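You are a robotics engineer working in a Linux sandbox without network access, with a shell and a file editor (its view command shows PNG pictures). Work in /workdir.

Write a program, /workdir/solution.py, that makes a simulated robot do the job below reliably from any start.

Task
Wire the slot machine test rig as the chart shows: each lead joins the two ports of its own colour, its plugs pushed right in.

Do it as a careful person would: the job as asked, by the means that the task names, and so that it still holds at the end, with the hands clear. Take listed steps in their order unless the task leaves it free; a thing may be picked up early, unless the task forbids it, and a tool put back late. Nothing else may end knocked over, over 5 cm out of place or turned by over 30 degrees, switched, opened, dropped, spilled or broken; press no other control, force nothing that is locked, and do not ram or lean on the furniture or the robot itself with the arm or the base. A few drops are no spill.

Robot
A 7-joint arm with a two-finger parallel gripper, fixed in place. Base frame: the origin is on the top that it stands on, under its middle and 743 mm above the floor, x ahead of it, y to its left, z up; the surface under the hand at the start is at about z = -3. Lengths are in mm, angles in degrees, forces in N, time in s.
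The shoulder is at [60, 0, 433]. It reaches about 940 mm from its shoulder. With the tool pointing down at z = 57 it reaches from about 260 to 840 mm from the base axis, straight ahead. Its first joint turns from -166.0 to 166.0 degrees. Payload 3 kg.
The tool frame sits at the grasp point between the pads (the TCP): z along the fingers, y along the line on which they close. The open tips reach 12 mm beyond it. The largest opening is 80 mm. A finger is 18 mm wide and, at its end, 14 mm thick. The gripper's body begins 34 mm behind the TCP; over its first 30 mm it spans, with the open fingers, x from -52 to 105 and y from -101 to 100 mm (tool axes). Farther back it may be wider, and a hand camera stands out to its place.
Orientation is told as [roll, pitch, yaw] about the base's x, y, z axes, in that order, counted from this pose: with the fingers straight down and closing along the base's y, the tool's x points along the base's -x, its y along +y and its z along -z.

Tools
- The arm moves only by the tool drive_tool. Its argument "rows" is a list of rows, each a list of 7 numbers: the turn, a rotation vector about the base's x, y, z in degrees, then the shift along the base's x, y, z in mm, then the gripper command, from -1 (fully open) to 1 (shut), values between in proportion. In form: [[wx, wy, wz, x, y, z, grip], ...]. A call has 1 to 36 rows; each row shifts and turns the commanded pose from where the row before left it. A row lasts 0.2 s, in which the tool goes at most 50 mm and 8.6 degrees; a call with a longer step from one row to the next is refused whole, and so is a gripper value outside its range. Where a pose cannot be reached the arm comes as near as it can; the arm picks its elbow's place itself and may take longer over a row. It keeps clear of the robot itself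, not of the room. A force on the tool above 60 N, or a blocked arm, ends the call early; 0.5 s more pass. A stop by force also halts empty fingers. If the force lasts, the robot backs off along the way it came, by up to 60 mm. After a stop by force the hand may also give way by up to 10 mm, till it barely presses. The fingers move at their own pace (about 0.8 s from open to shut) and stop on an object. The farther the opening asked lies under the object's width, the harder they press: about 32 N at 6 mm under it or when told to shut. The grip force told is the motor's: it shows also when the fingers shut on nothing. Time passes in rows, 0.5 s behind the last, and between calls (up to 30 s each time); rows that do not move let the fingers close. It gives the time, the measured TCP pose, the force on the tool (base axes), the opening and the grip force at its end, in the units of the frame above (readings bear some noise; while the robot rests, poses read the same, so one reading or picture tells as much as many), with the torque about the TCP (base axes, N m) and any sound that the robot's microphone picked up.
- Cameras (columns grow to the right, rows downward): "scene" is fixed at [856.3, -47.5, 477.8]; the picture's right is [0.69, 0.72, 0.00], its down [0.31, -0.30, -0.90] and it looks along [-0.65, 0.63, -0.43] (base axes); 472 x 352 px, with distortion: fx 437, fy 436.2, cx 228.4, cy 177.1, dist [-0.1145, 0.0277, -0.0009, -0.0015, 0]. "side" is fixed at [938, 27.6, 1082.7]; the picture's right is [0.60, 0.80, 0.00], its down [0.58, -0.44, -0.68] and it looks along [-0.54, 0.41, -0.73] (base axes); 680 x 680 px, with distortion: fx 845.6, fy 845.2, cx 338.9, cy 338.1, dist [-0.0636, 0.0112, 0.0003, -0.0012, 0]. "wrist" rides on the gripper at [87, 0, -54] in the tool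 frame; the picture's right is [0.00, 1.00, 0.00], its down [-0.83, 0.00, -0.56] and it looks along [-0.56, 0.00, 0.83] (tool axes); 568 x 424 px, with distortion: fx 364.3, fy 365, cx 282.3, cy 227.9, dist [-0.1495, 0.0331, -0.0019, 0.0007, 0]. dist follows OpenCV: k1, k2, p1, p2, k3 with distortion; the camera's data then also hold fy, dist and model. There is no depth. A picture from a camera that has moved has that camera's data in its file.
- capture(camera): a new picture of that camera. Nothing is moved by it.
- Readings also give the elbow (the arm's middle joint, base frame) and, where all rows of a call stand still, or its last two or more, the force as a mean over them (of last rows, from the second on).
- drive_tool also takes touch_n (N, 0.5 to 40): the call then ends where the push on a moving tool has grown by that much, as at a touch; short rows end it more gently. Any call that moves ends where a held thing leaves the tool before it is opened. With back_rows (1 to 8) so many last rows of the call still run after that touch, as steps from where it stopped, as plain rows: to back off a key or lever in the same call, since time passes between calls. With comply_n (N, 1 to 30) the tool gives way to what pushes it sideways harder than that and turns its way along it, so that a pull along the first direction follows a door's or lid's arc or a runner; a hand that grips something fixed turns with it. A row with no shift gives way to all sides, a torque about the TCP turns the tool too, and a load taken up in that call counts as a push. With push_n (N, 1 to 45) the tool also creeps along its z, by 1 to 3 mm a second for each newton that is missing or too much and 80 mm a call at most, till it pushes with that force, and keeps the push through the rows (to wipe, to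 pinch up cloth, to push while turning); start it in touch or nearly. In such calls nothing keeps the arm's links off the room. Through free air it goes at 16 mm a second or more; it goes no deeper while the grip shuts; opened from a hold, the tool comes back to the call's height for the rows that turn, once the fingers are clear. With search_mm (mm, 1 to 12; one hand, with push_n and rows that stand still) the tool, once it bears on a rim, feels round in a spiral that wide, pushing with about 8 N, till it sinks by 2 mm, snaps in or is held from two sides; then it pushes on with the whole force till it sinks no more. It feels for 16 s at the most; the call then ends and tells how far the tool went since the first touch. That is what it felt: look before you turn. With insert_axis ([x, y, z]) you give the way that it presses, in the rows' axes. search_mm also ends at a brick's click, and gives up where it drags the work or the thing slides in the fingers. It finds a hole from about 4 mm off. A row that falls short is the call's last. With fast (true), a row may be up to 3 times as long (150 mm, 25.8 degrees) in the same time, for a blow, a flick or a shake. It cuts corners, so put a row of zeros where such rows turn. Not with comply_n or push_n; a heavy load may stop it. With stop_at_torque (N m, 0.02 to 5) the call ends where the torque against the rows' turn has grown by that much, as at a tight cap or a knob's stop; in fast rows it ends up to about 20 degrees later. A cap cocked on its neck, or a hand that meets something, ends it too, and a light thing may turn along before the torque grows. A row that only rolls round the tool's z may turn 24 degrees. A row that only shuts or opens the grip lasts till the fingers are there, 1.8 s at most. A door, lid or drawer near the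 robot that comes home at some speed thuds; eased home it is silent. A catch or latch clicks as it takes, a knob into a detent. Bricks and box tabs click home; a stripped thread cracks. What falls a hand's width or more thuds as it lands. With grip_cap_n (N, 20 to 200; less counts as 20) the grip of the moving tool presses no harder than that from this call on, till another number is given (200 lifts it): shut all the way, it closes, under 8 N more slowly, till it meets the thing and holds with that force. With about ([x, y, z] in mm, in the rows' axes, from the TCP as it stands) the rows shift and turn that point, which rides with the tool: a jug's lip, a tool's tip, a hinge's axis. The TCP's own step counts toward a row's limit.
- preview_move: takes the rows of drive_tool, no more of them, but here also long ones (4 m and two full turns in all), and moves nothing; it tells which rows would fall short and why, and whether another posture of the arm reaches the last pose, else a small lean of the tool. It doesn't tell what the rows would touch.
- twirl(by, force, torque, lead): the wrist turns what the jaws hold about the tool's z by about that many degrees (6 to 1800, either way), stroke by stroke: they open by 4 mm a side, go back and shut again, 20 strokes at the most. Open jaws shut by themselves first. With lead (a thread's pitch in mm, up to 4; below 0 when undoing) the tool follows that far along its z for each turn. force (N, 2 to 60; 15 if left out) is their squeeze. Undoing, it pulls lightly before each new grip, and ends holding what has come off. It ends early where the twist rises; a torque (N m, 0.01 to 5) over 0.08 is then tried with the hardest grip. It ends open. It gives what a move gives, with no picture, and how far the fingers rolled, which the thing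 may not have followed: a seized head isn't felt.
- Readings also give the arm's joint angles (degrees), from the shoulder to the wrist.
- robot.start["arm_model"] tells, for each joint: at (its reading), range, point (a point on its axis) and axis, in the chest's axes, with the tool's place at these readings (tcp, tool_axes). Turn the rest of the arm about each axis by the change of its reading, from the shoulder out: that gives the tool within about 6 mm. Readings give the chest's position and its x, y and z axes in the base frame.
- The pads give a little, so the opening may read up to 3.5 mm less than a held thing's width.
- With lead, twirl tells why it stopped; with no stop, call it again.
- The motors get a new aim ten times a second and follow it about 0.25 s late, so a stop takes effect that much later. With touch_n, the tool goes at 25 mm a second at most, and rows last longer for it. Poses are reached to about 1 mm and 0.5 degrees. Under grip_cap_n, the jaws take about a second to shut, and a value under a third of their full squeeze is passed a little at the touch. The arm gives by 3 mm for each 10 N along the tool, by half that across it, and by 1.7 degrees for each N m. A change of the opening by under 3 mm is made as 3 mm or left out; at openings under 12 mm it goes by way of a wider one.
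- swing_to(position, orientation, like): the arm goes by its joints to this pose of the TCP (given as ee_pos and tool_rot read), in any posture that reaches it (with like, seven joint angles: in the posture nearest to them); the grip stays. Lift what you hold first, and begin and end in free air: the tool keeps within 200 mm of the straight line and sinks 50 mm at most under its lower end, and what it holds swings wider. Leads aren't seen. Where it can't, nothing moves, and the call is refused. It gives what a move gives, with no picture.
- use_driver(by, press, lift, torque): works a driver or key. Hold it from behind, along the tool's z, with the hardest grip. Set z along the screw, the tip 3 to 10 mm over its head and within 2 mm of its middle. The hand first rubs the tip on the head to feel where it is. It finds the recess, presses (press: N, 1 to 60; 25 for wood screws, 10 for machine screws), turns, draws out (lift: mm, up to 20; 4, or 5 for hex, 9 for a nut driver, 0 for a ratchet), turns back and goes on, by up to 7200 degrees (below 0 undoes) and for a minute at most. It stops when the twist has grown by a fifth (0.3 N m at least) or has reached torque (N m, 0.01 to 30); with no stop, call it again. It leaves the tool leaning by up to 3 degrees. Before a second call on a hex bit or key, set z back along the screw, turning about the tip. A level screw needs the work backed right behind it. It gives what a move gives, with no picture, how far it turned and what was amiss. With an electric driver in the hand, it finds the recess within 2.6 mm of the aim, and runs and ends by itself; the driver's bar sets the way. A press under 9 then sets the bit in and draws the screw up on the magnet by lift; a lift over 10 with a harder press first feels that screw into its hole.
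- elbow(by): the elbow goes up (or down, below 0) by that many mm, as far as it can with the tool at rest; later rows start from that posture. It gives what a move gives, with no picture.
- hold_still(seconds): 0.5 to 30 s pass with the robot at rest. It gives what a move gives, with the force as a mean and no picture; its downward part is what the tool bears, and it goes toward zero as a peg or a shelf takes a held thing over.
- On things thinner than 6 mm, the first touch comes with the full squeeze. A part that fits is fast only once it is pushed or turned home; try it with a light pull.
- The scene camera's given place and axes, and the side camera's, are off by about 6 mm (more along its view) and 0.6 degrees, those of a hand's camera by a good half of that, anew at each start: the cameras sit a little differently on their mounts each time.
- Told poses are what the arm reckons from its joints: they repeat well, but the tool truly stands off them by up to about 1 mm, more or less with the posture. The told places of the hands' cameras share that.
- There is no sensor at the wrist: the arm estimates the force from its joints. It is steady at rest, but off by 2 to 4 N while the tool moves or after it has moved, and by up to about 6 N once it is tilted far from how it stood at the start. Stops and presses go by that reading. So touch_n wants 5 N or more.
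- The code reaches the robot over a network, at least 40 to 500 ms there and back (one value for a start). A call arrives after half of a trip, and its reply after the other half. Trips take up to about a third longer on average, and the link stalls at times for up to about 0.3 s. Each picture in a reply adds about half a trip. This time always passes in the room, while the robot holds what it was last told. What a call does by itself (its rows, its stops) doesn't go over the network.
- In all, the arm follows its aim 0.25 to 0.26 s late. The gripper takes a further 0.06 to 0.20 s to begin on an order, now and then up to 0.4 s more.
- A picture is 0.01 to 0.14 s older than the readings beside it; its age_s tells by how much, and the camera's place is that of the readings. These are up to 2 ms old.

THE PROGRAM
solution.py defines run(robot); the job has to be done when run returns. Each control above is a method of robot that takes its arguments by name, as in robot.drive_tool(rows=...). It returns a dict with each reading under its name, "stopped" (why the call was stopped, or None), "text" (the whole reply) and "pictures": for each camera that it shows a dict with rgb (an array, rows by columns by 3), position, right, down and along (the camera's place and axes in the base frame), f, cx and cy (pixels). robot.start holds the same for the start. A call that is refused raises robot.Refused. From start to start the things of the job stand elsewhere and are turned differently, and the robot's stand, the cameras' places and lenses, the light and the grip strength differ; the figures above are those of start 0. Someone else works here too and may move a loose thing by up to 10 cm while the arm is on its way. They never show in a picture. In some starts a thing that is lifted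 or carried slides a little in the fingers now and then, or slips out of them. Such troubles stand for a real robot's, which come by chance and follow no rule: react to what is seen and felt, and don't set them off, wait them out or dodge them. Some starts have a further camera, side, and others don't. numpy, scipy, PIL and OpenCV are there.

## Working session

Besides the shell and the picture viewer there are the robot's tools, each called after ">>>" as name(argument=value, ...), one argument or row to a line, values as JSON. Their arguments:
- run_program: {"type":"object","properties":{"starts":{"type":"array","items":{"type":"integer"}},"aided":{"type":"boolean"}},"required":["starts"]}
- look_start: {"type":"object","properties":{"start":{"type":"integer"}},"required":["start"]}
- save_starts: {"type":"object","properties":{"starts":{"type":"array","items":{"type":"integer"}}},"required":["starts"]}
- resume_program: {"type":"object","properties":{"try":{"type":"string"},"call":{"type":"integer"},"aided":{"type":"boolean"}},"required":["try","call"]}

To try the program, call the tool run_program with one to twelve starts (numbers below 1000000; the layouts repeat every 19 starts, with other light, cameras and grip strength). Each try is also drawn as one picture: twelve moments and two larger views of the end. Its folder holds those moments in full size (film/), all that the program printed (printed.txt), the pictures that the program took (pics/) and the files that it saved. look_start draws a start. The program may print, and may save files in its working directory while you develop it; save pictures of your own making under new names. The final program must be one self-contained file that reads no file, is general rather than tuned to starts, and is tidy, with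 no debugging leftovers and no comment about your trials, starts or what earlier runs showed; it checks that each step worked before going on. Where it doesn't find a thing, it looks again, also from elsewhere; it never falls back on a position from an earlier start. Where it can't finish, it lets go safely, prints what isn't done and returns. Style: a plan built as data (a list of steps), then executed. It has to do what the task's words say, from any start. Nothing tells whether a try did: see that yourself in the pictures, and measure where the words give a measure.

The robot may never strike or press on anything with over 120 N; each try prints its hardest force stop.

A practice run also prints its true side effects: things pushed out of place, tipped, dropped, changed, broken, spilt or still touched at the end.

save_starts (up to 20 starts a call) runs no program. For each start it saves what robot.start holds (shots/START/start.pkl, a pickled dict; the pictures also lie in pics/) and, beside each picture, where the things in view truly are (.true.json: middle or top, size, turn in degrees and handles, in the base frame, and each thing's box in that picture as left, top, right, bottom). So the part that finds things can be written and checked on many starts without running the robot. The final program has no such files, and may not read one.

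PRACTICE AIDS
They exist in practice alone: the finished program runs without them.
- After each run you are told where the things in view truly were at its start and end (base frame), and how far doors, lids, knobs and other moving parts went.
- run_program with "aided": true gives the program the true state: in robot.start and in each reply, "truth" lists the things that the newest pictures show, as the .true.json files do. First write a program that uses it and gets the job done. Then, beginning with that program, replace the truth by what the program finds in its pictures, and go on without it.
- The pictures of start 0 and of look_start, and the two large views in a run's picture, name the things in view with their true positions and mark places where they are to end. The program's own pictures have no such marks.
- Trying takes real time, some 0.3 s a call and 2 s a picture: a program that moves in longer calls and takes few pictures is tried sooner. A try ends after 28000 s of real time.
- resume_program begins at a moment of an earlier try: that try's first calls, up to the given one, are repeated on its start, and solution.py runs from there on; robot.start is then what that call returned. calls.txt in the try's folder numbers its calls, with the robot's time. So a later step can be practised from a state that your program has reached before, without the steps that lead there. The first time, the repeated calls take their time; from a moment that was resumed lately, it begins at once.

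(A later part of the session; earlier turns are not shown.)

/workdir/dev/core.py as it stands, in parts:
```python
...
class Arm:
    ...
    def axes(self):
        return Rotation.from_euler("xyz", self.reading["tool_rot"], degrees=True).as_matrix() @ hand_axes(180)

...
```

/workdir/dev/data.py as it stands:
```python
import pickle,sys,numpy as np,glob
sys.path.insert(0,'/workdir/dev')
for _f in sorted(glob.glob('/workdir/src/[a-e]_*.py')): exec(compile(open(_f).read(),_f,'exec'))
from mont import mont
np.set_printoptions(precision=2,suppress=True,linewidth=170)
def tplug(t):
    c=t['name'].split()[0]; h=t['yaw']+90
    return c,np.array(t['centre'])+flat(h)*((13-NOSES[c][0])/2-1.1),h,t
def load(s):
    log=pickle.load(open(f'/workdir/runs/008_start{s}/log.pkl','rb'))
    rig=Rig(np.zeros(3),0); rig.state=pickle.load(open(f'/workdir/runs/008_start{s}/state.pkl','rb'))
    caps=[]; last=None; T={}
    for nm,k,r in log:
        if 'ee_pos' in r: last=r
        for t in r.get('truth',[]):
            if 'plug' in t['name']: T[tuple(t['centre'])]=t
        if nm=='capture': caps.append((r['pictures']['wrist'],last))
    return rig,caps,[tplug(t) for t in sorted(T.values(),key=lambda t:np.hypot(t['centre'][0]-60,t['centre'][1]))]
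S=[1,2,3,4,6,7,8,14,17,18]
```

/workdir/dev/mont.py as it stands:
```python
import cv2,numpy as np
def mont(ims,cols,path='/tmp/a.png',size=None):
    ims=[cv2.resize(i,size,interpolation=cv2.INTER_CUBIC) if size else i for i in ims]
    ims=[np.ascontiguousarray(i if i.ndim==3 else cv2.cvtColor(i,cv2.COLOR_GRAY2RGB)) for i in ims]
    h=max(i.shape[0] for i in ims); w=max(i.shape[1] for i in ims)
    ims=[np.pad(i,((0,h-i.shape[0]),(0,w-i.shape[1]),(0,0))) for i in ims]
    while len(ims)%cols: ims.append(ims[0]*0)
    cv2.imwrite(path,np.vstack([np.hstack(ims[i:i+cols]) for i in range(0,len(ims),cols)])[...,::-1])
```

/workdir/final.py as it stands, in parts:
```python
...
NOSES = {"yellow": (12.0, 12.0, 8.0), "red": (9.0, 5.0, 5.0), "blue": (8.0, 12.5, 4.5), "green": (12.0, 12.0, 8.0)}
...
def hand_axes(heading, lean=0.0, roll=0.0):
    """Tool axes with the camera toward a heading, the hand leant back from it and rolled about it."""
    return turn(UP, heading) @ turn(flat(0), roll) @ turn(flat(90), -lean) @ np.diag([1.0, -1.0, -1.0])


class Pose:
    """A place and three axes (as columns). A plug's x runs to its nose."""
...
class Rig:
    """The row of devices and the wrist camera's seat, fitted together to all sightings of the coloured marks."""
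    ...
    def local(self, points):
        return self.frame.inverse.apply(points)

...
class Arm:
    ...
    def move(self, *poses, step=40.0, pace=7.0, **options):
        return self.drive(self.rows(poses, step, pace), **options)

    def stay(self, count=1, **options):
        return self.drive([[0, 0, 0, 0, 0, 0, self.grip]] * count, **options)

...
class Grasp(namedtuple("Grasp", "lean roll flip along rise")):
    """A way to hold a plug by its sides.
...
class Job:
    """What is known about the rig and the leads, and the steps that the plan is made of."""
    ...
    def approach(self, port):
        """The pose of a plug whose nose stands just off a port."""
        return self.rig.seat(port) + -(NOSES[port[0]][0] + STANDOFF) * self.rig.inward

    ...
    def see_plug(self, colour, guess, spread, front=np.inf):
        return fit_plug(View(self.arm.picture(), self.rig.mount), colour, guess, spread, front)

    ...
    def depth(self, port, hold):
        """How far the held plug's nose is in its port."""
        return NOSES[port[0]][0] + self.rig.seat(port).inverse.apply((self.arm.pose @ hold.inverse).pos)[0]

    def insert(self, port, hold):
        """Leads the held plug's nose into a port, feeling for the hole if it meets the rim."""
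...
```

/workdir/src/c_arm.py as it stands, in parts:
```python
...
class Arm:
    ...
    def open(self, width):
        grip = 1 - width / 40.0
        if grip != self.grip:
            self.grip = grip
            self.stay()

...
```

```bash
cd /workdir && cut -c1-200 runs/009_start9/say.txt | head -120; wc runs/009_start9/say.txt
```

```text
find_rig
measure_port [yellow unit]
measure_port [red unit]
measure_port [green unit]
measure_port [blue unit]
overlook #34 blueP(333.5 -117.4 7.0 h-16) greenP(226.0 -85.5 7.0 h-51) greenP(113.3 -102.3 6.8 h10)
overlook #37 yellowP(-188.4 -65.3 7.0 h-28) yellowP(-118.9 -125.5 6.9 h-12) redP(-37.8 -164.3 6.9 h-4) blueP(-12.4 -94.6 7.1 h29) greenP(226.7 -85.6 6.9 h-52) greenP(114.5 -102.2 6.9 h8)
overlook #40 yellowP(-117.4 -126.2 7.0 h-13) yellowP(-187.5 -66.1 7.0 h-29) redP(-37.2 -165.0 6.9 h-4) redP(-322.0 -54.7 6.9 h4) blueP(-11.9 -95.5 7.0 h28)
connect [yellow hub]
  bring [yellow hub] True
      overlook #43 yellowP(-187.7 -65.6 7.1 h-28) yellowP(-117.6 -125.9 7.2 h-12) redP(-36.9 -164.8 7.0 h-5) redP(-321.1 -54.7 7.0 h5) blueP(-11.6 -95.2 7.0 h28)
    = grasps_at [G(22, 0, 0, -4, 0) G(14, 0, 0, -4, 0) G(30, 0, 0, -4, 0) G(22, 0, 0, -9, 0) ..1084]
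    = first_allowed G(22, 0, 0, -4, 0)
    pick yellowP(-117.6 -125.9 7.2 h-12) G(22, 0, 0, -4, 0)
      see #47 0.99 [0.5 0.5 0.4] [-0.2  0.  -0. ]
      #48 t60 [-119.1 -128.6   15. ] F [-1. -0.  0.] w 29.5 {'touch_n': 10}  
      #49 t61 [-119.  -129.    16.5] F [-1. -0. -1.] w 29.5 {'touch_n': 10}  
    = pick p(-3.8 0.0 9.4)
      see #52 0.93 [0.7 0.5 0.3] [-0.1 -2.  -0. ]
    #53 t72 [-71.8 -51.6  38.2] F [-2. -1.  0.] w 17.9 {'touch_n': 14}  
      see #54 0.97 [-0.   0.4 -0.4] [-0.1 -0.8  0.4]
    insert [yellow hub] p(-3.8 0.0 9.4)
      #55 t74 [-72.  -36.8  39.6] F [ 1.  0. -1.] w 17.9 {'touch_n': 12}  
      #56 t77 [-71.8 -26.9  39.2] F [-0.  1. -1.] w 17.9 {'touch_n': 15} in row 10: the force on the tool changed by as much as was asked; t 
    = insert True
    press [yellow hub] p(-3.8 0.0 9.4)
      #57 t80 [-72.  -25.5  39.9] F [ -1. -32. -12.] w 17.9 {'touch_n': 40}  
      #59 t84 [-72.2 -13.2  44.7] F [-1. -2. -3.] w 29.0 {'touch_n': 20} in row 4: the force on the tool changed by as much as was asked; th 
  = bring True
  inspect #62 4.20
connect [yellow unit]
  bring [yellow unit] True
      overlook #65 yellowP(-183.1 -60.0 7.2 h6) redP(-37.0 -164.8 6.9 h-4) redP(-321.7 -54.7 7.1 h4) blueP(-11.6 -95.3 7.0 h29)
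    = grasps_at [G(22, 0, 0, -4, 0) G(14, 0, 0, -4, 0) G(30, 0, 0, -4, 0) G(22, 0, 0, -9, 0) ..682]
    = first_allowed G(22, 0, 0, -4, 0)
    pick yellowP(-183.1 -60.0 7.2 h6) G(22, 0, 0, -4, 0)
      see #68 0.97 [-0.   0.   0.1] [-0.1  0.3 -0. ]
      #69 t96 [-182.8  -63.8   15.7] F [-0. -1.  0.] w 29.0 {'touch_n': 10}  
      #70 t97 [-182.8  -63.9   15.9] F [-0. -1.  0.] w 29.0 {'touch_n': 10}  
    = pick p(-3.7 0.0 8.7)
      see #73 0.79 [ 0.8  0.5 -0.6] [-1.1 -2.6  0.2]
    #74 t105 [-205.3  -51.8   38.4] F [-3. -0.  1.] w 17.9 {'touch_n': 14}  
      see #75 0.88 [ 0.1  0.4 -0.9] [-0.3 -1.6  0.3]
    insert [yellow unit] p(-3.7 0.0 8.7)
      #76 t107 [-204.6  -37.7   39.3] F [-2. -2. -0.] w 17.9 {'touch_n': 12}  
      #77 t110 [-204.6  -26.7   38.6] F [-1. -0. -2.] w 17.9 {'touch_n': 15} in row 11: the force on the tool changed by as much as was asked; t 
    = insert True
    press [yellow unit] p(-3.7 0.0 8.7)
      #78 t113 [-204.4  -21.7   39. ] F [ -4. -23.  -6.] w 17.9 {'touch_n': 40}  {'heard': 'snap'}
      #80 t117 [-204.1  -13.9   52.7] F [ 1. -4.  1.] w 29.0 {'touch_n': 20} in row 5: the force on the tool changed by as much as was asked; th 
  = bring True
  inspect #83 -0.50
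connect [green hub]
  bring [green hub] True
      overlook #86 redP(-37.9 -163.4 6.9 h-4) blueP(-12.8 -94.2 7.1 h29) greenP(113.9 -102.4 7.0 h9) greenP(226.6 -85.8 6.8 h-52)
    = grasps_at [G(22, 0, 0, -4, 0) G(14, 0, 0, -4, 0) G(30, 0, 0, -4, 0) G(22, 0, 0, -9, 0) ..1092]
    = first_allowed G(22, 0, 0, -4, 0)
    pick greenP(113.9 -102.4 7.0 h9) G(22, 0, 0, -4, 0)
      see #89 0.95 [-0.1 -0.  -0.2] [-0.2 -0.  -0.2]
      #90 t132 [ 113.7 -106.7   15.7] F [-1. -0.  1.] w 29.0 {'touch_n': 10}  
      #91 t133 [ 114.6 -106.3   15.5] F [-2.  0.  0.] w 29.0 {'touch_n': 10}  
    = pick p(-4.0 0.0 8.5)
      see #94 0.98 [ 0.8  0.3 -0.6] [ 1.7 -2.2 -0.4]
    #95 t143 [ 72.2 -51.1  38. ] F [ 1. -2. -0.] w 17.9 {'touch_n': 14}  
      see #96 1.00 [-0.2  0.7 -1.2] [-0.3 -0.1  0. ]
    insert [green hub] p(-4.0 0.0 8.5)
      #97 t145 [ 72.5 -36.6  38.3] F [-0. -3.  0.] w 17.9 {'touch_n': 12}  
      #98 t148 [ 72.2 -26.2  38.2] F [ 1. -4. -0.] w 17.9 {'touch_n': 15} in row 11: the force on the tool changed by as much as was asked; t 
    = insert True
    press [green hub] p(-4.0 0.0 8.5)
      #99 t151 [ 71.7 -21.2  38.8] F [  4. -26.  -7.] w 17.9 {'touch_n': 40}  {'heard': 'snap'}
      #101 t154 [ 70.7 -13.   44.2] F [-1. -1.  0.] w 29.0 {'touch_n': 20} in row 4: the force on the tool changed by as much as was asked; th 
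  = bring True
  inspect #104 -0.89
connect [green unit]
  bring [green unit] True
      overlook #107 blueP(332.8 -117.5 7.1 h-16) greenP(209.0 -82.6 7.0 h-93)
    = grasps_at [G(22, 15, 1, -4, 0) G(6, 12, 1, -4, 0) G(0, 12, 1, -4, 0) G(14, 15, 1, -4, 0) ..103]
    = first_allowed G(22, 15, 1, -4, 0)
    pick greenP(209.0 -82.6 7.0 h-93) G(22, 15, 1, -4, 0)
      see #110 0.98 [ 1.9 -1.1 -0.3] [-0.3 -0.6 -0.4]
      #111 t170 [207.4 -87.5  21.7] F [-3. -1.  4.] w 28.9 {'touch_n': 10}  
      #112 t170 [206.5 -87.3  22. ] F [ 1. -3.  3.] w 29.0 {'touch_n': 10}  
    = pick p(-3.9 -3.7 14.0)
      see #116 0.56 [ 0.6 -1.2  0.3] [ 3.8 -1.7  0.1]
    #117 t183 [210.3 -48.8  64.9] F [-1. -1.  1.] w 17.9 {'touch_n': 14}  
    #118 t185 [210.4 -49.1  41.5] F [-0. -1.  2.] w 17.9 {'touch_n': 14}  
      see #119 0.85 [-1.5 -0.7  0.9] [ 9.1 -2.  -0.5]
    insert [green unit] p(-3.9 -3.7 14.0)
      #120 t187 [208.8 -37.   43.9] F [ 0. -1.  0.] w 17.9 {'touch_n': 12}  
      #121 t189 [208.3 -31.   44. ] F [-0. -1.  0.] w 17.9 {'touch_n': 15} in row 9: the force on the tool changed by as much as was asked; th 
      #123 t197 [208.1 -30.6  45.5] F [-1. -3.  0.] w 17.9 {'push_n': 20, 'search_mm': 5} in row 2: it sank and bears again, or is held from two sides; the c {'the tool went since the first touch': [-
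    = insert False
    !! bring Setback('the plug did not find its hole')
  recover
    #124 t201 [207.3 -99.6  45.6] F [-0.  1.  1.] w 17.9 {'touch_n': 20}  
    #125 t203 [206.  -99.   23.3] F [1. 1. 6.] w 17.9 {'touch_n': 8}  
    #127 t207 [ 207.5 -100.2   85.1] F [-0.  1. -0.] w 28.9 {'touch_n': 20}  
  bring [green unit] True
      overlook #130 blueP(333.4 -117.3 7.1 h-16) greenP(195.8 -83.9 7.1 h-28)
    = grasps_at [G(22, 0, 0, -4, 0) G(14, 0, 0, -4, 0) G(30, 0, 0, -4, 0) G(22, 0, 0, -9, 0) ..979]
    = first_allowed G(22, 0, 0, -4, 0)
    pick greenP(195.8 -83.9 7.1 h-28) G(22, 0, 0, -4, 0)
      see #133 0.72 [-1.3 -0.3  0. ] [ 0.1  1.  -0. ]
      #134 t224 [194.  -88.2  15.7] F [-2. -1.  0.] w 28.9 {'touch_n': 10}  
      #135 t226 [193.2 -88.9  15.9] F [-2. -1.  0.] w 28.9 {'touch_n': 10}  
    = pick p(-4.1 0.0 8.7)
      see #138 1.00 [1.1 0.5 0.8] [1.5 4.1 0. ]
    #139 t234 [205.8 -49.4  38.2] F [-3. -2.  1.] w 18.3 {'touch_n': 14}  
      see #140 0.92 [0.9 0.4 0.4] [0.7 4.9 0.1]
    insert [green unit] p(-4.1 0.0 8.7)
      #141 t236 [206.2 -36.4  38.8] F [-3. -3.  0.] w 18.3 {'touch_n': 12}  
      #142 t238 [205.8 -32.9  39.6] F [-2. -3.  3.] w 18.3 {'touch_n': 15} in row 4: the force on the tool changed by as much as was asked; th 
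      #144 t245 [205.8 -30.6  39.9] F [-1. -3. -0.] w 18.3 {'push_n': 20, 'search_mm': 5} in row 2: it sank and bears again, or is held from two sides; the c {'the tool went since the first touch': [0
    = insert False
    !! bring Setback('the plug did not find its hole')
  recover
    #145 t248 [ 205.2 -100.3   40.5] F [-0.  0. -1.] w 18.3 {'touch_n': 20}  
    #146 t250 [ 205.4 -100.2   16. ] F [-0. -1. -1.] w 18.3 {'touch_n': 8}  
    #148 t259 [ 205.6 -100.4   80.5] F [-1. -2. -0.] w 29.2 {'touch_n': 20}  
  381  4216 23420 runs/009_start9/say.txt
```

```bash
cd /workdir && sed -n '121,400p' runs/009_start9/say.txt | grep -v -e grasps_at -e overlook -e "'touch_n': 10" -e "= pick" -e "'touch_n': 12" | sed -e 's/the force on the tool changed.*was asked; t[h ]*/TOUCH/' -e "s/'touch_n': //" | cut -c1-150 | head -130
```

```text
  bring [green unit] True
    = first_allowed G(22, 0, 0, -4, 0)
    pick greenP(187.3 -73.6 7.0 h-15) G(22, 0, 0, -4, 0)
      see #154 0.68 [-1.3 -0.3  0.2] [0.1 1.1 0.3]
      see #159 0.98 [1.6 0.2 2.3] [0.  3.  0.6]
    #160 t280 [205.  -49.2  37.8] F [-1. -2.  1.] w 18.5 {14}  
      see #161 0.91 [0.7 0.4 1.5] [ 0.7  4.6 -0.2]
    insert [green unit] p(-3.6 0.0 8.9)
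      #163 t284 [205.1 -30.4  39. ] F [-1. -4.  1.] w 18.5 {15} in row 8: TOUCH
      #165 t293 [204.4 -27.9  39. ] F [-2. -3.  1.] w 18.3 {'push_n': 20, 'search_mm': 5} in row 2: it sank and bears again, or is held from two sides
    = insert True
    press [green unit] p(-3.6 0.0 8.9)
      #166 t297 [204.1 -27.9  39. ] F [-1. -2. -0.] w 18.3 {40} in row 13: TOUCH
      #168 t301 [204.3 -27.8  80.5] F [-1. -1. -0.] w 29.2 {20}  
  = bring True
  inspect #171 4.28
connect [red hub]
  bring [red hub] True
    = first_allowed G(22, 0, 0, -4, 0)
    pick redP(-37.1 -163.6 7.1 h-4) G(22, 0, 0, -4, 0)
      see #177 0.99 [ 0.1  0.  -0.1] [ 0. -0.  0.]
      see #182 1.00 [-0.3  0.5 -0.4] [-0.2 -1.7 -0.2]
    #183 t328 [-23.  -47.8  66.5] F [ 0. -3.  0.] w 17.9 {14}  
    #184 t330 [-22.7 -46.9  38.3] F [ 0. -2.  1.] w 17.9 {14}  
      see #185 1.00 [-0.7  0.4 -1.3] [ 0.2 -1.9  0.2]
    insert [red hub] p(-4.2 0.0 8.4)
      #187 t335 [-23.8 -26.7  38.5] F [-1.  0.  1.] w 17.9 {15} in row 9: TOUCH
    = insert True
    press [red hub] p(-4.2 0.0 8.4)
      #188 t338 [-23.7 -21.2  38.8] F [  3. -23.  -7.] w 17.9 {40}  {'heard': 'snap'}
      #190 t342 [-24.1 -10.3  78.8] F [-1. -0. -2.] w 29.0 {20}  
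  = bring True
  inspect #193 -0.32
connect [red unit]
  bring [red unit] True
    = first_allowed G(22, 0, 0, -4, 0)
    pick redP(-321.7 -55.2 7.2 h4) G(22, 0, 0, -4, 0)
      see #199 0.94 [-0.1 -0.1 -0.1] [-0.1 -0.1 -0.2]
      see #204 0.87 [0.6 0.3 0.4] [-2.4 -3.7 -0.4]
    #205 t366 [-344.9  -49.4   38.2] F [-1. -1. -0.] w 18.1 {14}  
      see #206 0.83 [-0.1  0.5 -0.9] [-0.7 -2.6  0.4]
    insert [red unit] p(-3.6 0.0 8.5)
      #208 t371 [-344.6  -28.4   38.6] F [ 1. -1.  1.] w 18.1 {15} in row 9: TOUCH
      #210 t378 [-345.   -26.8   39. ] F [ 0. -3. -1.] w 17.9 {'push_n': 20, 'search_mm': 5} in row 2: it sank and bears again, or is held from two si
    = insert True
    press [red unit] p(-3.6 0.0 8.5)
      #211 t381 [-345.   -21.7   39.7] F [ -3. -28.  -5.] w 18.1 {40}  {'heard': 'snap'}
      #213 t386 [-344.9  -10.8   78.6] F [ 0. -0.  0.] w 29.0 {20}  
  = bring True
  inspect #216 -0.85
connect [blue hub]
  bring [blue hub] True
      = first_allowed G(22, 0, 0, -4, 0)
    = plan_shift [G(22, 0, 0, -4, 0) P(17.7 -105.0 7.0 h0)]
    pick blueP(-12.3 -94.6 7.1 h29) G(22, 0, 0, -4, 0)
      see #222 0.85 [-0.1 -0.   0.1] [-0.2 -0.4 -0.9]
    lay p(-4.3 0.0 9.2) P(17.7 -105.0 7.0 h0)
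      #227 t412 [  18.2 -108.1   26.9] F [-1. -0.  1.] w 17.9 {14}  
      #228 t413 [  17.7 -109.9   16.8] F [-1.  0.  1.] w 17.9 {7}  
      #230 t418 [  17.4 -109.7   79.3] F [-1.  1. -2.] w 29.0 {20}  
  = bring False
  bring [blue hub] False
    = first_allowed G(22, 0, 0, -4, 0)
    pick blueP(16.7 -105.4 7.1 h0) G(22, 0, 0, -4, 0)
      see #236 0.91 [-0.1  0.  -0.2] [-0.1 -0.3 -0.2]
      see #241 1.00 [1.5 0.4 0.3] [ 0.7 -2.1 -0. ]
    #242 t440 [ 24.4 -47.2  37.8] F [-1. -0.  1.] w 17.9 {14}  
      see #243 0.98 [ 0.1  0.1 -0.8] [-0.1  0.1  0. ]
    insert [blue hub] p(-4.0 0.0 9.0)
      #245 t444 [ 24.  -28.8  39.2] F [-0. -5. -1.] w 17.9 {15} in row 7: TOUCH
      #247 t452 [ 25.3 -26.6  39.9] F [-1. -2.  0.] w 17.9 {'push_n': 20, 'search_mm': 5} in row 2: it sank and bears again, or is held from two sides
    = insert False
    !! bring Setback('the plug did not find its hole')
  recover
    #248 t456 [ 24.  -99.8  39.3] F [0. 1. 0.] w 17.9 {20}  
    #249 t458 [  25.2 -100.2   17. ] F [-0. -0.  1.] w 17.9 {8}  
    #251 t462 [  24.7 -100.1   78.9] F [-1. -1.  1.] w 29.0 {20}  
  bring [blue hub] False
    = first_allowed G(22, 0, 0, -4, 0)
    pick blueP(24.5 -96.1 7.0 h-0) G(22, 0, 0, -4, 0)
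      see #257 0.95 [-0.   0.2  0. ] [-0.1  0.1  0.2]
      see #262 0.99 [1.  0.6 0.8] [-0.7 -2.5  0. ]
    #263 t484 [ 23.6 -48.2  38.1] F [-3.  1. -0.] w 17.9 {14}  
      see #264 0.97 [-0.1  0.6 -0.6] [ 0.1 -0.2  0.2]
    insert [blue hub] p(-4.5 0.0 8.9)
      #266 t488 [ 24.  -29.2  39. ] F [-1. -4. -2.] w 17.9 {15} in row 7: TOUCH
      #268 t496 [ 25.  -29.1  38.9] F [-2. -4. -1.] w 17.9 {'push_n': 20, 'search_mm': 5} in row 2: it sank and bears again, or is held from two sides
    = insert False
    !! bring Setback('the plug did not find its hole')
  recover
    #269 t499 [ 25.3 -98.8  38.9] F [-1. -0. -0.] w 17.9 {20}  
    #270 t501 [ 25.1 -99.   16.4] F [-1. -1.  1.] w 17.9 {8}  
    #272 t506 [ 25.3 -98.5  80.2] F [-0. -1. -1.] w 29.0 {20}  
  bring [blue hub] False
    = first_allowed G(22, 0, 0, -4, 0)
    pick blueP(24.7 -94.3 7.0 h-0) G(22, 0, 0, -4, 0)
      see #278 0.95 [-0.  -0.1 -0.1] [ 0.  -0.3  0. ]
      see #283 1.00 [1.2 0.4 0.5] [-0.9 -2.5 -0. ]
    #284 t528 [ 25.2 -46.7  37.6] F [-1. -1.  1.] w 17.9 {14}  
      see #285 0.97 [ 0.3  0.8 -0.4] [-0.1  0.2  0. ]
    insert [blue hub] p(-3.6 0.0 8.3)
      #287 t533 [ 24.1 -28.3  38.4] F [ 1. -5. -1.] w 17.9 {15} in row 8: TOUCH
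      #289 t541 [ 25.4 -28.7  38.1] F [-1. -3. -1.] w 17.9 {'push_n': 20, 'search_mm': 5} in row 2: it sank and bears again, or is held from two sides
    = insert False
    !! bring Setback('the plug did not find its hole')
  recover
    #290 t545 [ 25.8 -99.8  38.6] F [-2. -0. -1.] w 17.9 {20}  
    #291 t547 [ 26.  -99.3  16.2] F [-0. -0. -2.] w 17.9 {8}  
    #293 t552 [ 26.1 -99.5  79.5] F [-1. -1. -1.] w 29.0 {20}  
  bring [blue hub] False
    = first_allowed G(22, 0, 0, -4, 0)
    pick blueP(25.5 -95.4 7.0 h-0) G(22, 0, 0, -4, 0)
      see #299 0.93 [0.4 0.1 0.1] [-0.   0.3 -0.1]
      see #304 1.00 [1.1 0.7 0.8] [-0.5 -2.5 -0.1]
    #305 t573 [ 23.6 -46.5  38.1] F [-1. -1. -0.] w 17.9 {14}  
      see #306 0.96 [-0.   0.6 -0.2] [-0.2 -0.3  0.1]
    insert [blue hub] p(-4.1 0.0 8.7)
      #308 t578 [ 23.6 -29.1  38.2] F [ 0. -3. -1.] w 17.9 {15} in row 8: TOUCH
      #310 t586 [ 25.2 -29.2  38.7] F [-1. -4. -1.] w 17.9 {'push_n': 20, 'search_mm': 5} in row 2: it sank and bears again, or is held from two sides
    = insert False
    !! bring Setback('the plug did not find its hole')
  recover
    #311 t590 [ 25.9 -98.4  38.5] F [-1.  1. -0.] w 17.9 {20}  
    #312 t592 [ 25.9 -98.3  16.7] F [-0. -1. -1.] w 17.9 {8}  
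    #314 t596 [ 25.  -98.2  79.1] F [-1. -1. -1.] w 29.0 {20}  
  bring [blue hub] False
    = first_allowed G(22, 0, 0, -4, 0)
    pick blueP(24.9 -94.3 7.1 h-1) G(22, 0, 0, -4, 0)
      see #320 0.89 [ 0.  -0.1 -0.2] [-0.  -0.3  0. ]
      see #325 1.00 [0.6 0.3 0.3] [-0.3 -2.2 -0.3]
```

View /workdir/runs/009_start9/film.png

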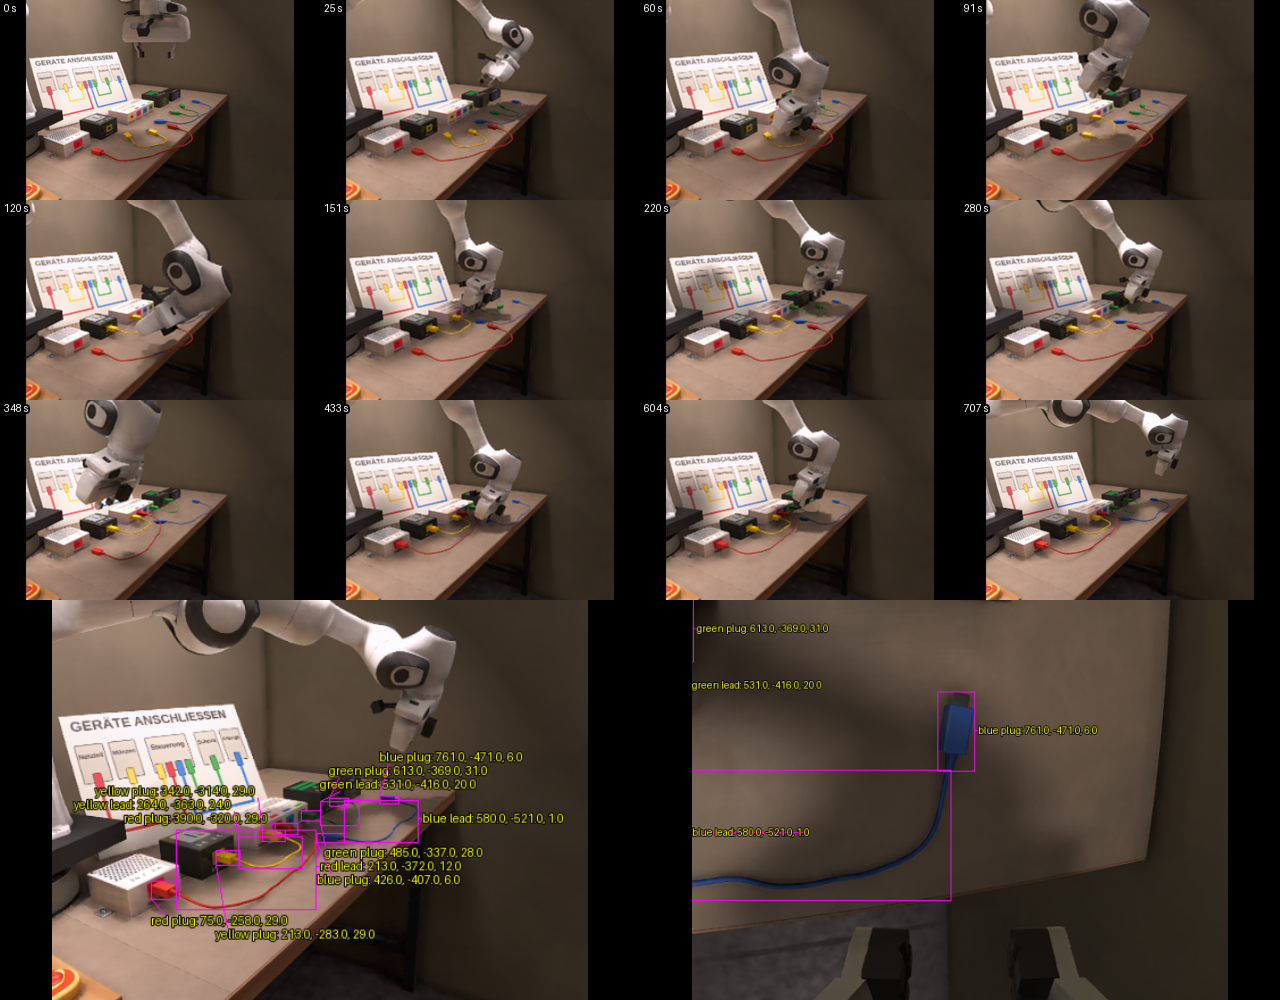

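```bash
cd /workdir && cat > dev/held.py <<'E'
import sys; sys.path.insert(0,'/workdir/dev')
from data import *
def loadrun(path):
    log,state=pickle.load(open(f'/workdir/runs/{path}/log.pkl','rb')); rig=Rig(np.zeros(3),0); rig.state=state
    return log,rig
def handpose(r): return Pose(r['ee_pos'],Rotation.from_euler('xyz',r['tool_rot'],degrees=True).as_matrix()@hand_axes(180))
def pics(log):
    last=None
    for i,(nm,kw,r) in enumerate(log):
        if 'ee_pos' in r: last=r
        if nm=='capture': yield i,r['pictures'].get('wrist'),last,r.get('truth',[])
E
cat > /tmp/v.py <<'E'
import sys; sys.path.insert(0,'/workdir/dev')
from held import *
log,rig=loadrun('009_start9'); ims=[]
for i,p,last,T in pics(log):
    H=handpose(last)
    if i in (52,54,73,75,107,110,116,119,133,138,140,154,159,161,241,243):
        t=min([t for t in T if 'plug' in t['name']],key=lambda t:np.linalg.norm((np.array(t['centre'])-H.pos)[:2]))
        print(i,t['name'],rig.local(t['centre']).round(1),t['yaw'],t['tilt'],np.array(t['foot_top_z'])-rig.table)
    if i in (52,54,116,119,138,140,161,243): ims.append(np.uint8(255*(p['rgb'][224:424,190:380]/255.)**.55))
mont(ims,4,size=(380,400))
E
python3 /tmp/v.py
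```

```text
52 yellow plug [-118.5 -125.2    7.1] -24.0 90 [-0.92 14.08]
54 yellow plug [-72.9 -46.8  29.1] -11.0 90 [21.08 36.08]
73 yellow plug [-184.7  -58.8    7.1] -5.0 90 [-0.92 14.08]
75 yellow plug [-206.3  -47.8   29.1] -11.0 90 [22.08 36.08]
107 green plug [209.7 -83.3   7.1] -104.0 90 [-0.92 14.08]
110 green plug [209.7 -83.3   7.1] -104.0 90 [-0.92 14.08]
116 green plug [210.1 -85.3   7.1] -105.0 90 [-0.92 15.08]
119 green plug [207.2 -45.1  27.1] -12.0 90 [18.08 36.08]
133 green plug [195.8 -85.    9.1] -39.0 83 [-1.92 19.08]
138 green plug [195.6 -84.1   9.1] -39.0 83 [-1.92 20.08]
140 green plug [205.  -44.5  31.1] -11.0 83 [20.08 42.08]
154 green plug [187.5 -74.5   9.1] -26.0 84 [-1.92 19.08]
159 green plug [187.5 -74.5   9.1] -26.0 84 [-0.92 20.08]
161 green plug [204.  -44.7  31.1] -11.0 84 [21.08 42.08]
241 blue plug [  16.5 -106.5    7.1] -11.0 90 [-0.92 14.08]
243 blue plug [ 23.6 -44.9  28.1] -11.0 90 [21.08 36.08]
```

View /tmp/a.png

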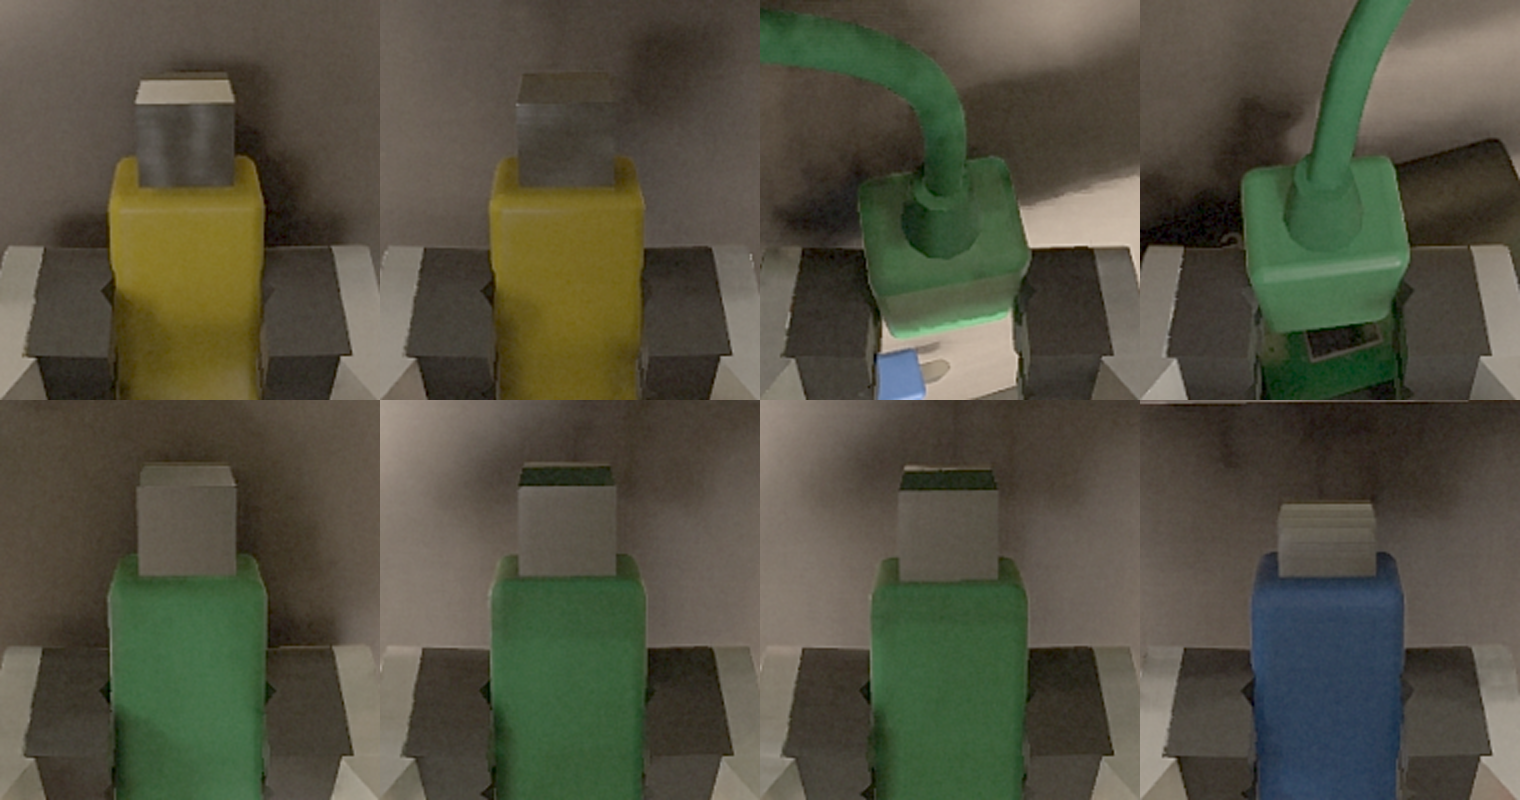

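```bash
cd /workdir && cat > dev/x_head.py <<'E'


import pickle as _pk
def resume_job(robot, path):
    log, state = _pk.load(open(f'/workdir/runs/{path}/log.pkl', 'rb'))
    class R:
        start = {**log[0][2], **robot.start}; Refused = robot.Refused
        def __getattr__(s, n): return getattr(robot, n)
    job = Job(R()); job.rig = Rig(np.zeros(3), 0); job.rig.state = state
    return job
def teller(job, port, hold):
    f_ = open('say.txt', 'w')
    def say(tag):
        r = job.arm.reading; A = job.rig.frame.axes; p = job.rig.seat(port).inverse @ job.arm.pose @ hold.inverse
        print(f'{tag:10s} t{r["clock"]:.0f} depth {job.depth(port, hold):.1f} y,z', p.pos[1:].round(1), 'rot', Rotation.from_matrix(p.axes).as_rotvec(degrees=True).round(1), 'F', (np.array(r['wrist_force']) @ A).round(), (np.array(r.get('mean force', [0, 0, 0])) @ A).round(), r.get('heard', ''), (r['stopped'] or '')[8:60], file=f_, flush=True)
    return say
E
cat > dev/x1.py <<'E'
def run(robot):
    job = resume_job(robot, '009_start9'); arm = job.arm; n = job.rig.inward
    port = ('blue' if job.rig.local(arm.pose.pos)[0] > 0 else 'yellow', 'hub'); nose = NOSES[port[0]][0]
    hold = Grasp(22, 0, 0, -4, 0).hold; say = teller(job, port, hold)
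    for name in ('comply', 'push', 'search', 'slant', 'comply1', 'plain'):
        arm.move(job.approach(port) @ hold, step=5); say('back')
        sc, pose = job.see_plug(port[0], arm.pose @ hold.inverse, (4, 2, 4, 4, 5, 1.5)); d = (arm.pose @ hold.inverse).inverse @ pose
        print(round(sc, 2), d.pos.round(1), Rotation.from_matrix(d.axes).as_rotvec(degrees=True).round(1))
        seat = job.rig.seat(port) @ hold
        arm.move(seat + -(nose + 3) * n, step=4); arm.move(seat + -(nose + 2) * n); say('near')
        try:
            if name == 'comply': arm.move(seat + 11 * n, step=1.5, comply_n=3, touch_n=40)
            if name == 'comply1': arm.move(seat + 11 * n, step=1.5, comply_n=1)
            if name == 'push': arm.stay(10, push_n=40, insert_axis=n.tolist())
            if name == 'search': arm.stay(2, push_n=44, search_mm=4, insert_axis=n.tolist())
            if name == 'slant':
                arm.move(seat + 5 * n, step=2, touch_n=12); say('touch'); z = arm.pose.axes[:, 2]
                arm.move(arm.pose + 14 * n + 7 * (z @ n) * z, step=1.5, touch_n=40)
            if name == 'plain': arm.move(seat + 11 * n, step=1.5, touch_n=40)
        except robot.Refused as e: print(name, e)
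        say(name); arm.move(arm.pose); say('relax')
E
cat final.py dev/x_head.py dev/x1.py > solution.py; sed -n '52,56p;241,245p' runs/009_start9/calls.txt | cut -c1-120
```

```text
52 63.8 s capture
53 71.9 s drive_tool
54 72.2 s capture
55 74.0 s drive_tool
56 76.8 s drive_tool
241 433.2 s capture
242 440.1 s drive_tool
243 440.4 s capture
244 442.2 s drive_tool
245 444.3 s drive_tool
```

>>> resume_program(
  try="009_start9",
  call=53,
  aided=true,
)

```text
start 9: the program ran to its end; ended at 147 s after 37 calls; force stops 0; side effects: none; picture: runs/010_start9/film.png
truly, at the start (base frame, mm): red lead middle [190.0, -470.0, -1.0]; red plug middle [348.0, -461.0, 6.0], turned -15.0 degrees; red plug middle [91.0, -299.0, 6.0], turned -7.0 degrees; yellow lead middle [209.0, -426.0, 1.0]; yellow plug middle [278.0, -406.0, 6.0], turned -24.0 degrees; yellow plug middle [221.0, -334.0, 6.0], turned -40.0 degrees; green lead middle [544.0, -493.0, 1.0]; green plug middle [509.0, -429.0, 6.0], turned -2.0 degrees; green plug middle [623.0, -434.0, 6.0], turned -62.0 degrees; blue lead middle [538.0, -529.0, 1.0]; blue plug middle [387.0, -398.0, 6.0], turned 18.0 degrees; blue plug middle [720.0, -488.0, 6.0], turned -27.0 degrees
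truly, at the end (base frame, mm): red lead middle [190.0, -470.0, -1.0]; red plug middle [348.0, -461.0, 6.0], turned -15.0 degrees; red plug middle [91.0, -299.0, 6.0], turned -7.0 degrees; yellow lead middle [276.0, -406.0, 1.0]; yellow plug middle [338.0, -344.0, 6.0], turned -3.0 degrees; yellow plug middle [227.0, -330.0, 6.0], turned -7.0 degrees; green lead middle [544.0, -493.0, 1.0]; green plug middle [509.0, -429.0, 6.0], turned -2.0 degrees; green plug middle [623.0, -434.0, 6.0], turned -62.0 degrees; blue lead middle [538.0, -529.0, 1.0]; blue plug middle [387.0, -398.0, 6.0], turned 18.0 degrees; blue plug middle [720.0, -488.0, 6.0], turned -27.0 degrees; wiring chart middle [407.0, -39.0, 131.0], turned -27.0 degrees
truly, parts that move: white pizza box inner wall turns from 90 (shut) to 0 (open) degrees: 0 at the start, 0 to 0 on the way, 0 at the end
1.0 [ -6.5  -2.4 -22.2] [-0.5 -0.4  7.9]
1.0 [ -8.9  -1.5 -22.2] [-0.1  0.1  8. ]
0.24 [ -9.5   0.9 -23.6] [-0.4  5.2  3.5]
1.0 [-11.2  -3.4 -22.9] [-0.3  0.8  7.2]
1.0 [-17.3   0.1 -21.5] [-0.1 -1.1  5.5]
1.0 [ -7.8  -2.2 -23.7] [-1.1 -0.2  7.9]
```

>>> resume_program(
  try="009_start9",
  call=242,
  aided=true,
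)

```text
start 9: the program ran to its end; ended at 531 s after 38 calls; force stops 19, the hardest at 86 N; side effects: none; picture: runs/011_start9/film.png
truly, at the start (base frame, mm): red lead middle [190.0, -470.0, -1.0]; red plug middle [348.0, -461.0, 6.0], turned -15.0 degrees; red plug middle [91.0, -299.0, 6.0], turned -7.0 degrees; yellow lead middle [209.0, -426.0, 1.0]; yellow plug middle [278.0, -406.0, 6.0], turned -24.0 degrees; yellow plug middle [221.0, -334.0, 6.0], turned -40.0 degrees; green lead middle [544.0, -493.0, 1.0]; green plug middle [509.0, -429.0, 6.0], turned -2.0 degrees; green plug middle [623.0, -434.0, 6.0], turned -62.0 degrees; blue lead middle [538.0, -529.0, 1.0]; blue plug middle [387.0, -398.0, 6.0], turned 18.0 degrees; blue plug middle [720.0, -488.0, 6.0], turned -27.0 degrees
truly, at the end (base frame, mm): red lead middle [190.0, -470.0, -1.0]; red plug middle [348.0, -461.0, 6.0], turned -15.0 degrees; red plug middle [91.0, -299.0, 6.0], turned -7.0 degrees; yellow lead middle [264.0, -363.0, 23.0]; yellow plug middle [342.0, -314.0, 29.0], turned -12.0 degrees; yellow plug middle [213.0, -283.0, 28.0], turned -12.0 degrees; green lead middle [504.0, -422.0, 11.0]; green plug middle [484.0, -337.0, 29.0], turned -12.0 degrees; green plug middle [607.0, -429.0, 6.0], turned -105.0 degrees; blue lead middle [538.0, -529.0, 1.0]; blue plug middle [387.0, -398.0, 6.0], turned 18.0 degrees; blue plug middle [720.0, -488.0, 6.0], turned -27.0 degrees; wiring chart middle [425.0, 71.0, 131.0], turned -10.0 degrees
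0.04 [-0.2  0.9  1.1] [ 0.4 -1.4  0.3]
0.11 [ 5.2 -4.8  3.7] [2.7 1.2 0.6]
0.31 [ 9.6 -0.2 11.2] [-3.   0.3  1.7]
0.07 [-7.5 -0.7  0.2] [0.1 5.7 0.2]
0.01 [0.8 0.  0.4] [ 0.  -0.2 -0.1]
0.0 [ 1.3 -1.8 -0.6] [ 0.4  0.2 -0.1]
```

```bash
cd /workdir && sed -i 's/job.rig.state = state$/job.rig.state = state; job.arm.grip = 1.0 if robot.start["gripper_force"] > 5 else 1 - robot.start["gripper_width"] \/ 40/' dev/x_head.py && cat final.py dev/x_head.py dev/x1.py > solution.py
```

```text
(no output)
```

>>> resume_program(
  try="009_start9",
  call=53,
)

```text
start 9: the program ran to its end; ended at 132 s after 37 calls; force stops 0; side effects: rig yellow lead a is still touched; picture: runs/012_start9/film.png
truly, at the start (base frame, mm): red lead middle [190.0, -470.0, -1.0]; red plug middle [348.0, -461.0, 6.0], turned -15.0 degrees; red plug middle [91.0, -299.0, 6.0], turned -7.0 degrees; yellow lead middle [209.0, -426.0, 1.0]; yellow plug middle [278.0, -406.0, 6.0], turned -24.0 degrees; yellow plug middle [221.0, -334.0, 6.0], turned -40.0 degrees; green lead middle [544.0, -493.0, 1.0]; green plug middle [509.0, -429.0, 6.0], turned -2.0 degrees; green plug middle [623.0, -434.0, 6.0], turned -62.0 degrees; blue lead middle [538.0, -529.0, 1.0]; blue plug middle [387.0, -398.0, 6.0], turned 18.0 degrees; blue plug middle [720.0, -488.0, 6.0], turned -27.0 degrees
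truly, at the end (base frame, mm): red lead middle [190.0, -470.0, -1.0]; red plug middle [348.0, -461.0, 6.0], turned -15.0 degrees; red plug middle [91.0, -299.0, 6.0], turned -7.0 degrees; yellow lead middle [278.0, -383.0, 10.0]; yellow plug middle [343.0, -309.0, 28.0], turned -11.0 degrees; yellow plug middle [221.0, -322.0, 6.0], turned -2.0 degrees; green lead middle [544.0, -493.0, 1.0]; green plug middle [509.0, -429.0, 6.0], turned -2.0 degrees; green plug middle [623.0, -434.0, 6.0], turned -62.0 degrees; blue lead middle [538.0, -529.0, 1.0]; blue plug middle [387.0, -398.0, 6.0], turned 18.0 degrees; blue plug middle [720.0, -488.0, 6.0], turned -27.0 degrees; wiring chart middle [407.0, -39.0, 131.0], turned -27.0 degrees
1.0 [-0.5  0.5 -1.2] [-0.1 -0.8  0.5]
0.97 [-3.   1.3 -3.5] [-0.3 -2.4  0.3]
0.34 [ 5.5  1.  -3. ] [ 3.1 11.2  1.3]
1.0 [-0.2  0.8 -1.3] [-0.3 -1.3  0.3]
0.99 [-0.6  0.4 -1.5] [-0.4 -2.1  0.1]
0.71 [-1.   0.4 -1.8] [-1.1 -7.7 -0.1]
```

>>> resume_program(
  try="009_start9",
  call=242,
)

```text
start 9: the program ran to its end; ended at 532 s after 38 calls; force stops 3, the hardest at 75 N; side effects: none; picture: runs/013_start9/film.png
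truly, at the start (base frame, mm): red lead middle [190.0, -470.0, -1.0]; red plug middle [348.0, -461.0, 6.0], turned -15.0 degrees; red plug middle [91.0, -299.0, 6.0], turned -7.0 degrees; yellow lead middle [209.0, -426.0, 1.0]; yellow plug middle [278.0, -406.0, 6.0], turned -24.0 degrees; yellow plug middle [221.0, -334.0, 6.0], turned -40.0 degrees; green lead middle [544.0, -493.0, 1.0]; green plug middle [509.0, -429.0, 6.0], turned -2.0 degrees; green plug middle [623.0, -434.0, 6.0], turned -62.0 degrees; blue lead middle [538.0, -529.0, 1.0]; blue plug middle [387.0, -398.0, 6.0], turned 18.0 degrees; blue plug middle [720.0, -488.0, 6.0], turned -27.0 degrees
truly, at the end (base frame, mm): red lead middle [190.0, -470.0, -1.0]; red plug middle [348.0, -461.0, 6.0], turned -15.0 degrees; red plug middle [91.0, -299.0, 6.0], turned -7.0 degrees; yellow lead middle [264.0, -363.0, 23.0]; yellow plug middle [342.0, -314.0, 29.0], turned -12.0 degrees; yellow plug middle [213.0, -283.0, 28.0], turned -12.0 degrees; green lead middle [504.0, -422.0, 11.0]; green plug middle [484.0, -337.0, 29.0], turned -12.0 degrees; green plug middle [607.0, -429.0, 6.0], turned -105.0 degrees; blue lead middle [538.0, -529.0, 1.0]; blue plug middle [387.0, -398.0, 6.0], turned 18.0 degrees; blue plug middle [720.0, -488.0, 6.0], turned -27.0 degrees; wiring chart middle [425.0, 71.0, 131.0], turned -10.0 degrees
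0.16 [ 2.1 -0.8 -3.3] [ 1.4 -6.1  0.8]
0.12 [ 3.8  0.2 -1.5] [ 0.1 -3.   0.7]
0.16 [-3.7  0.3 -3.1] [-1.1 -1.3  1. ]
0.18 [-1.4  0.6 -5.4] [-2.5 -4.1 -0.2]
0.12 [ 0.8  1.  -3.9] [-0.3 -1.2  0.5]
0.19 [-0.1  0.8 -6. ] [-0.4 -3.3 -0.3]
```

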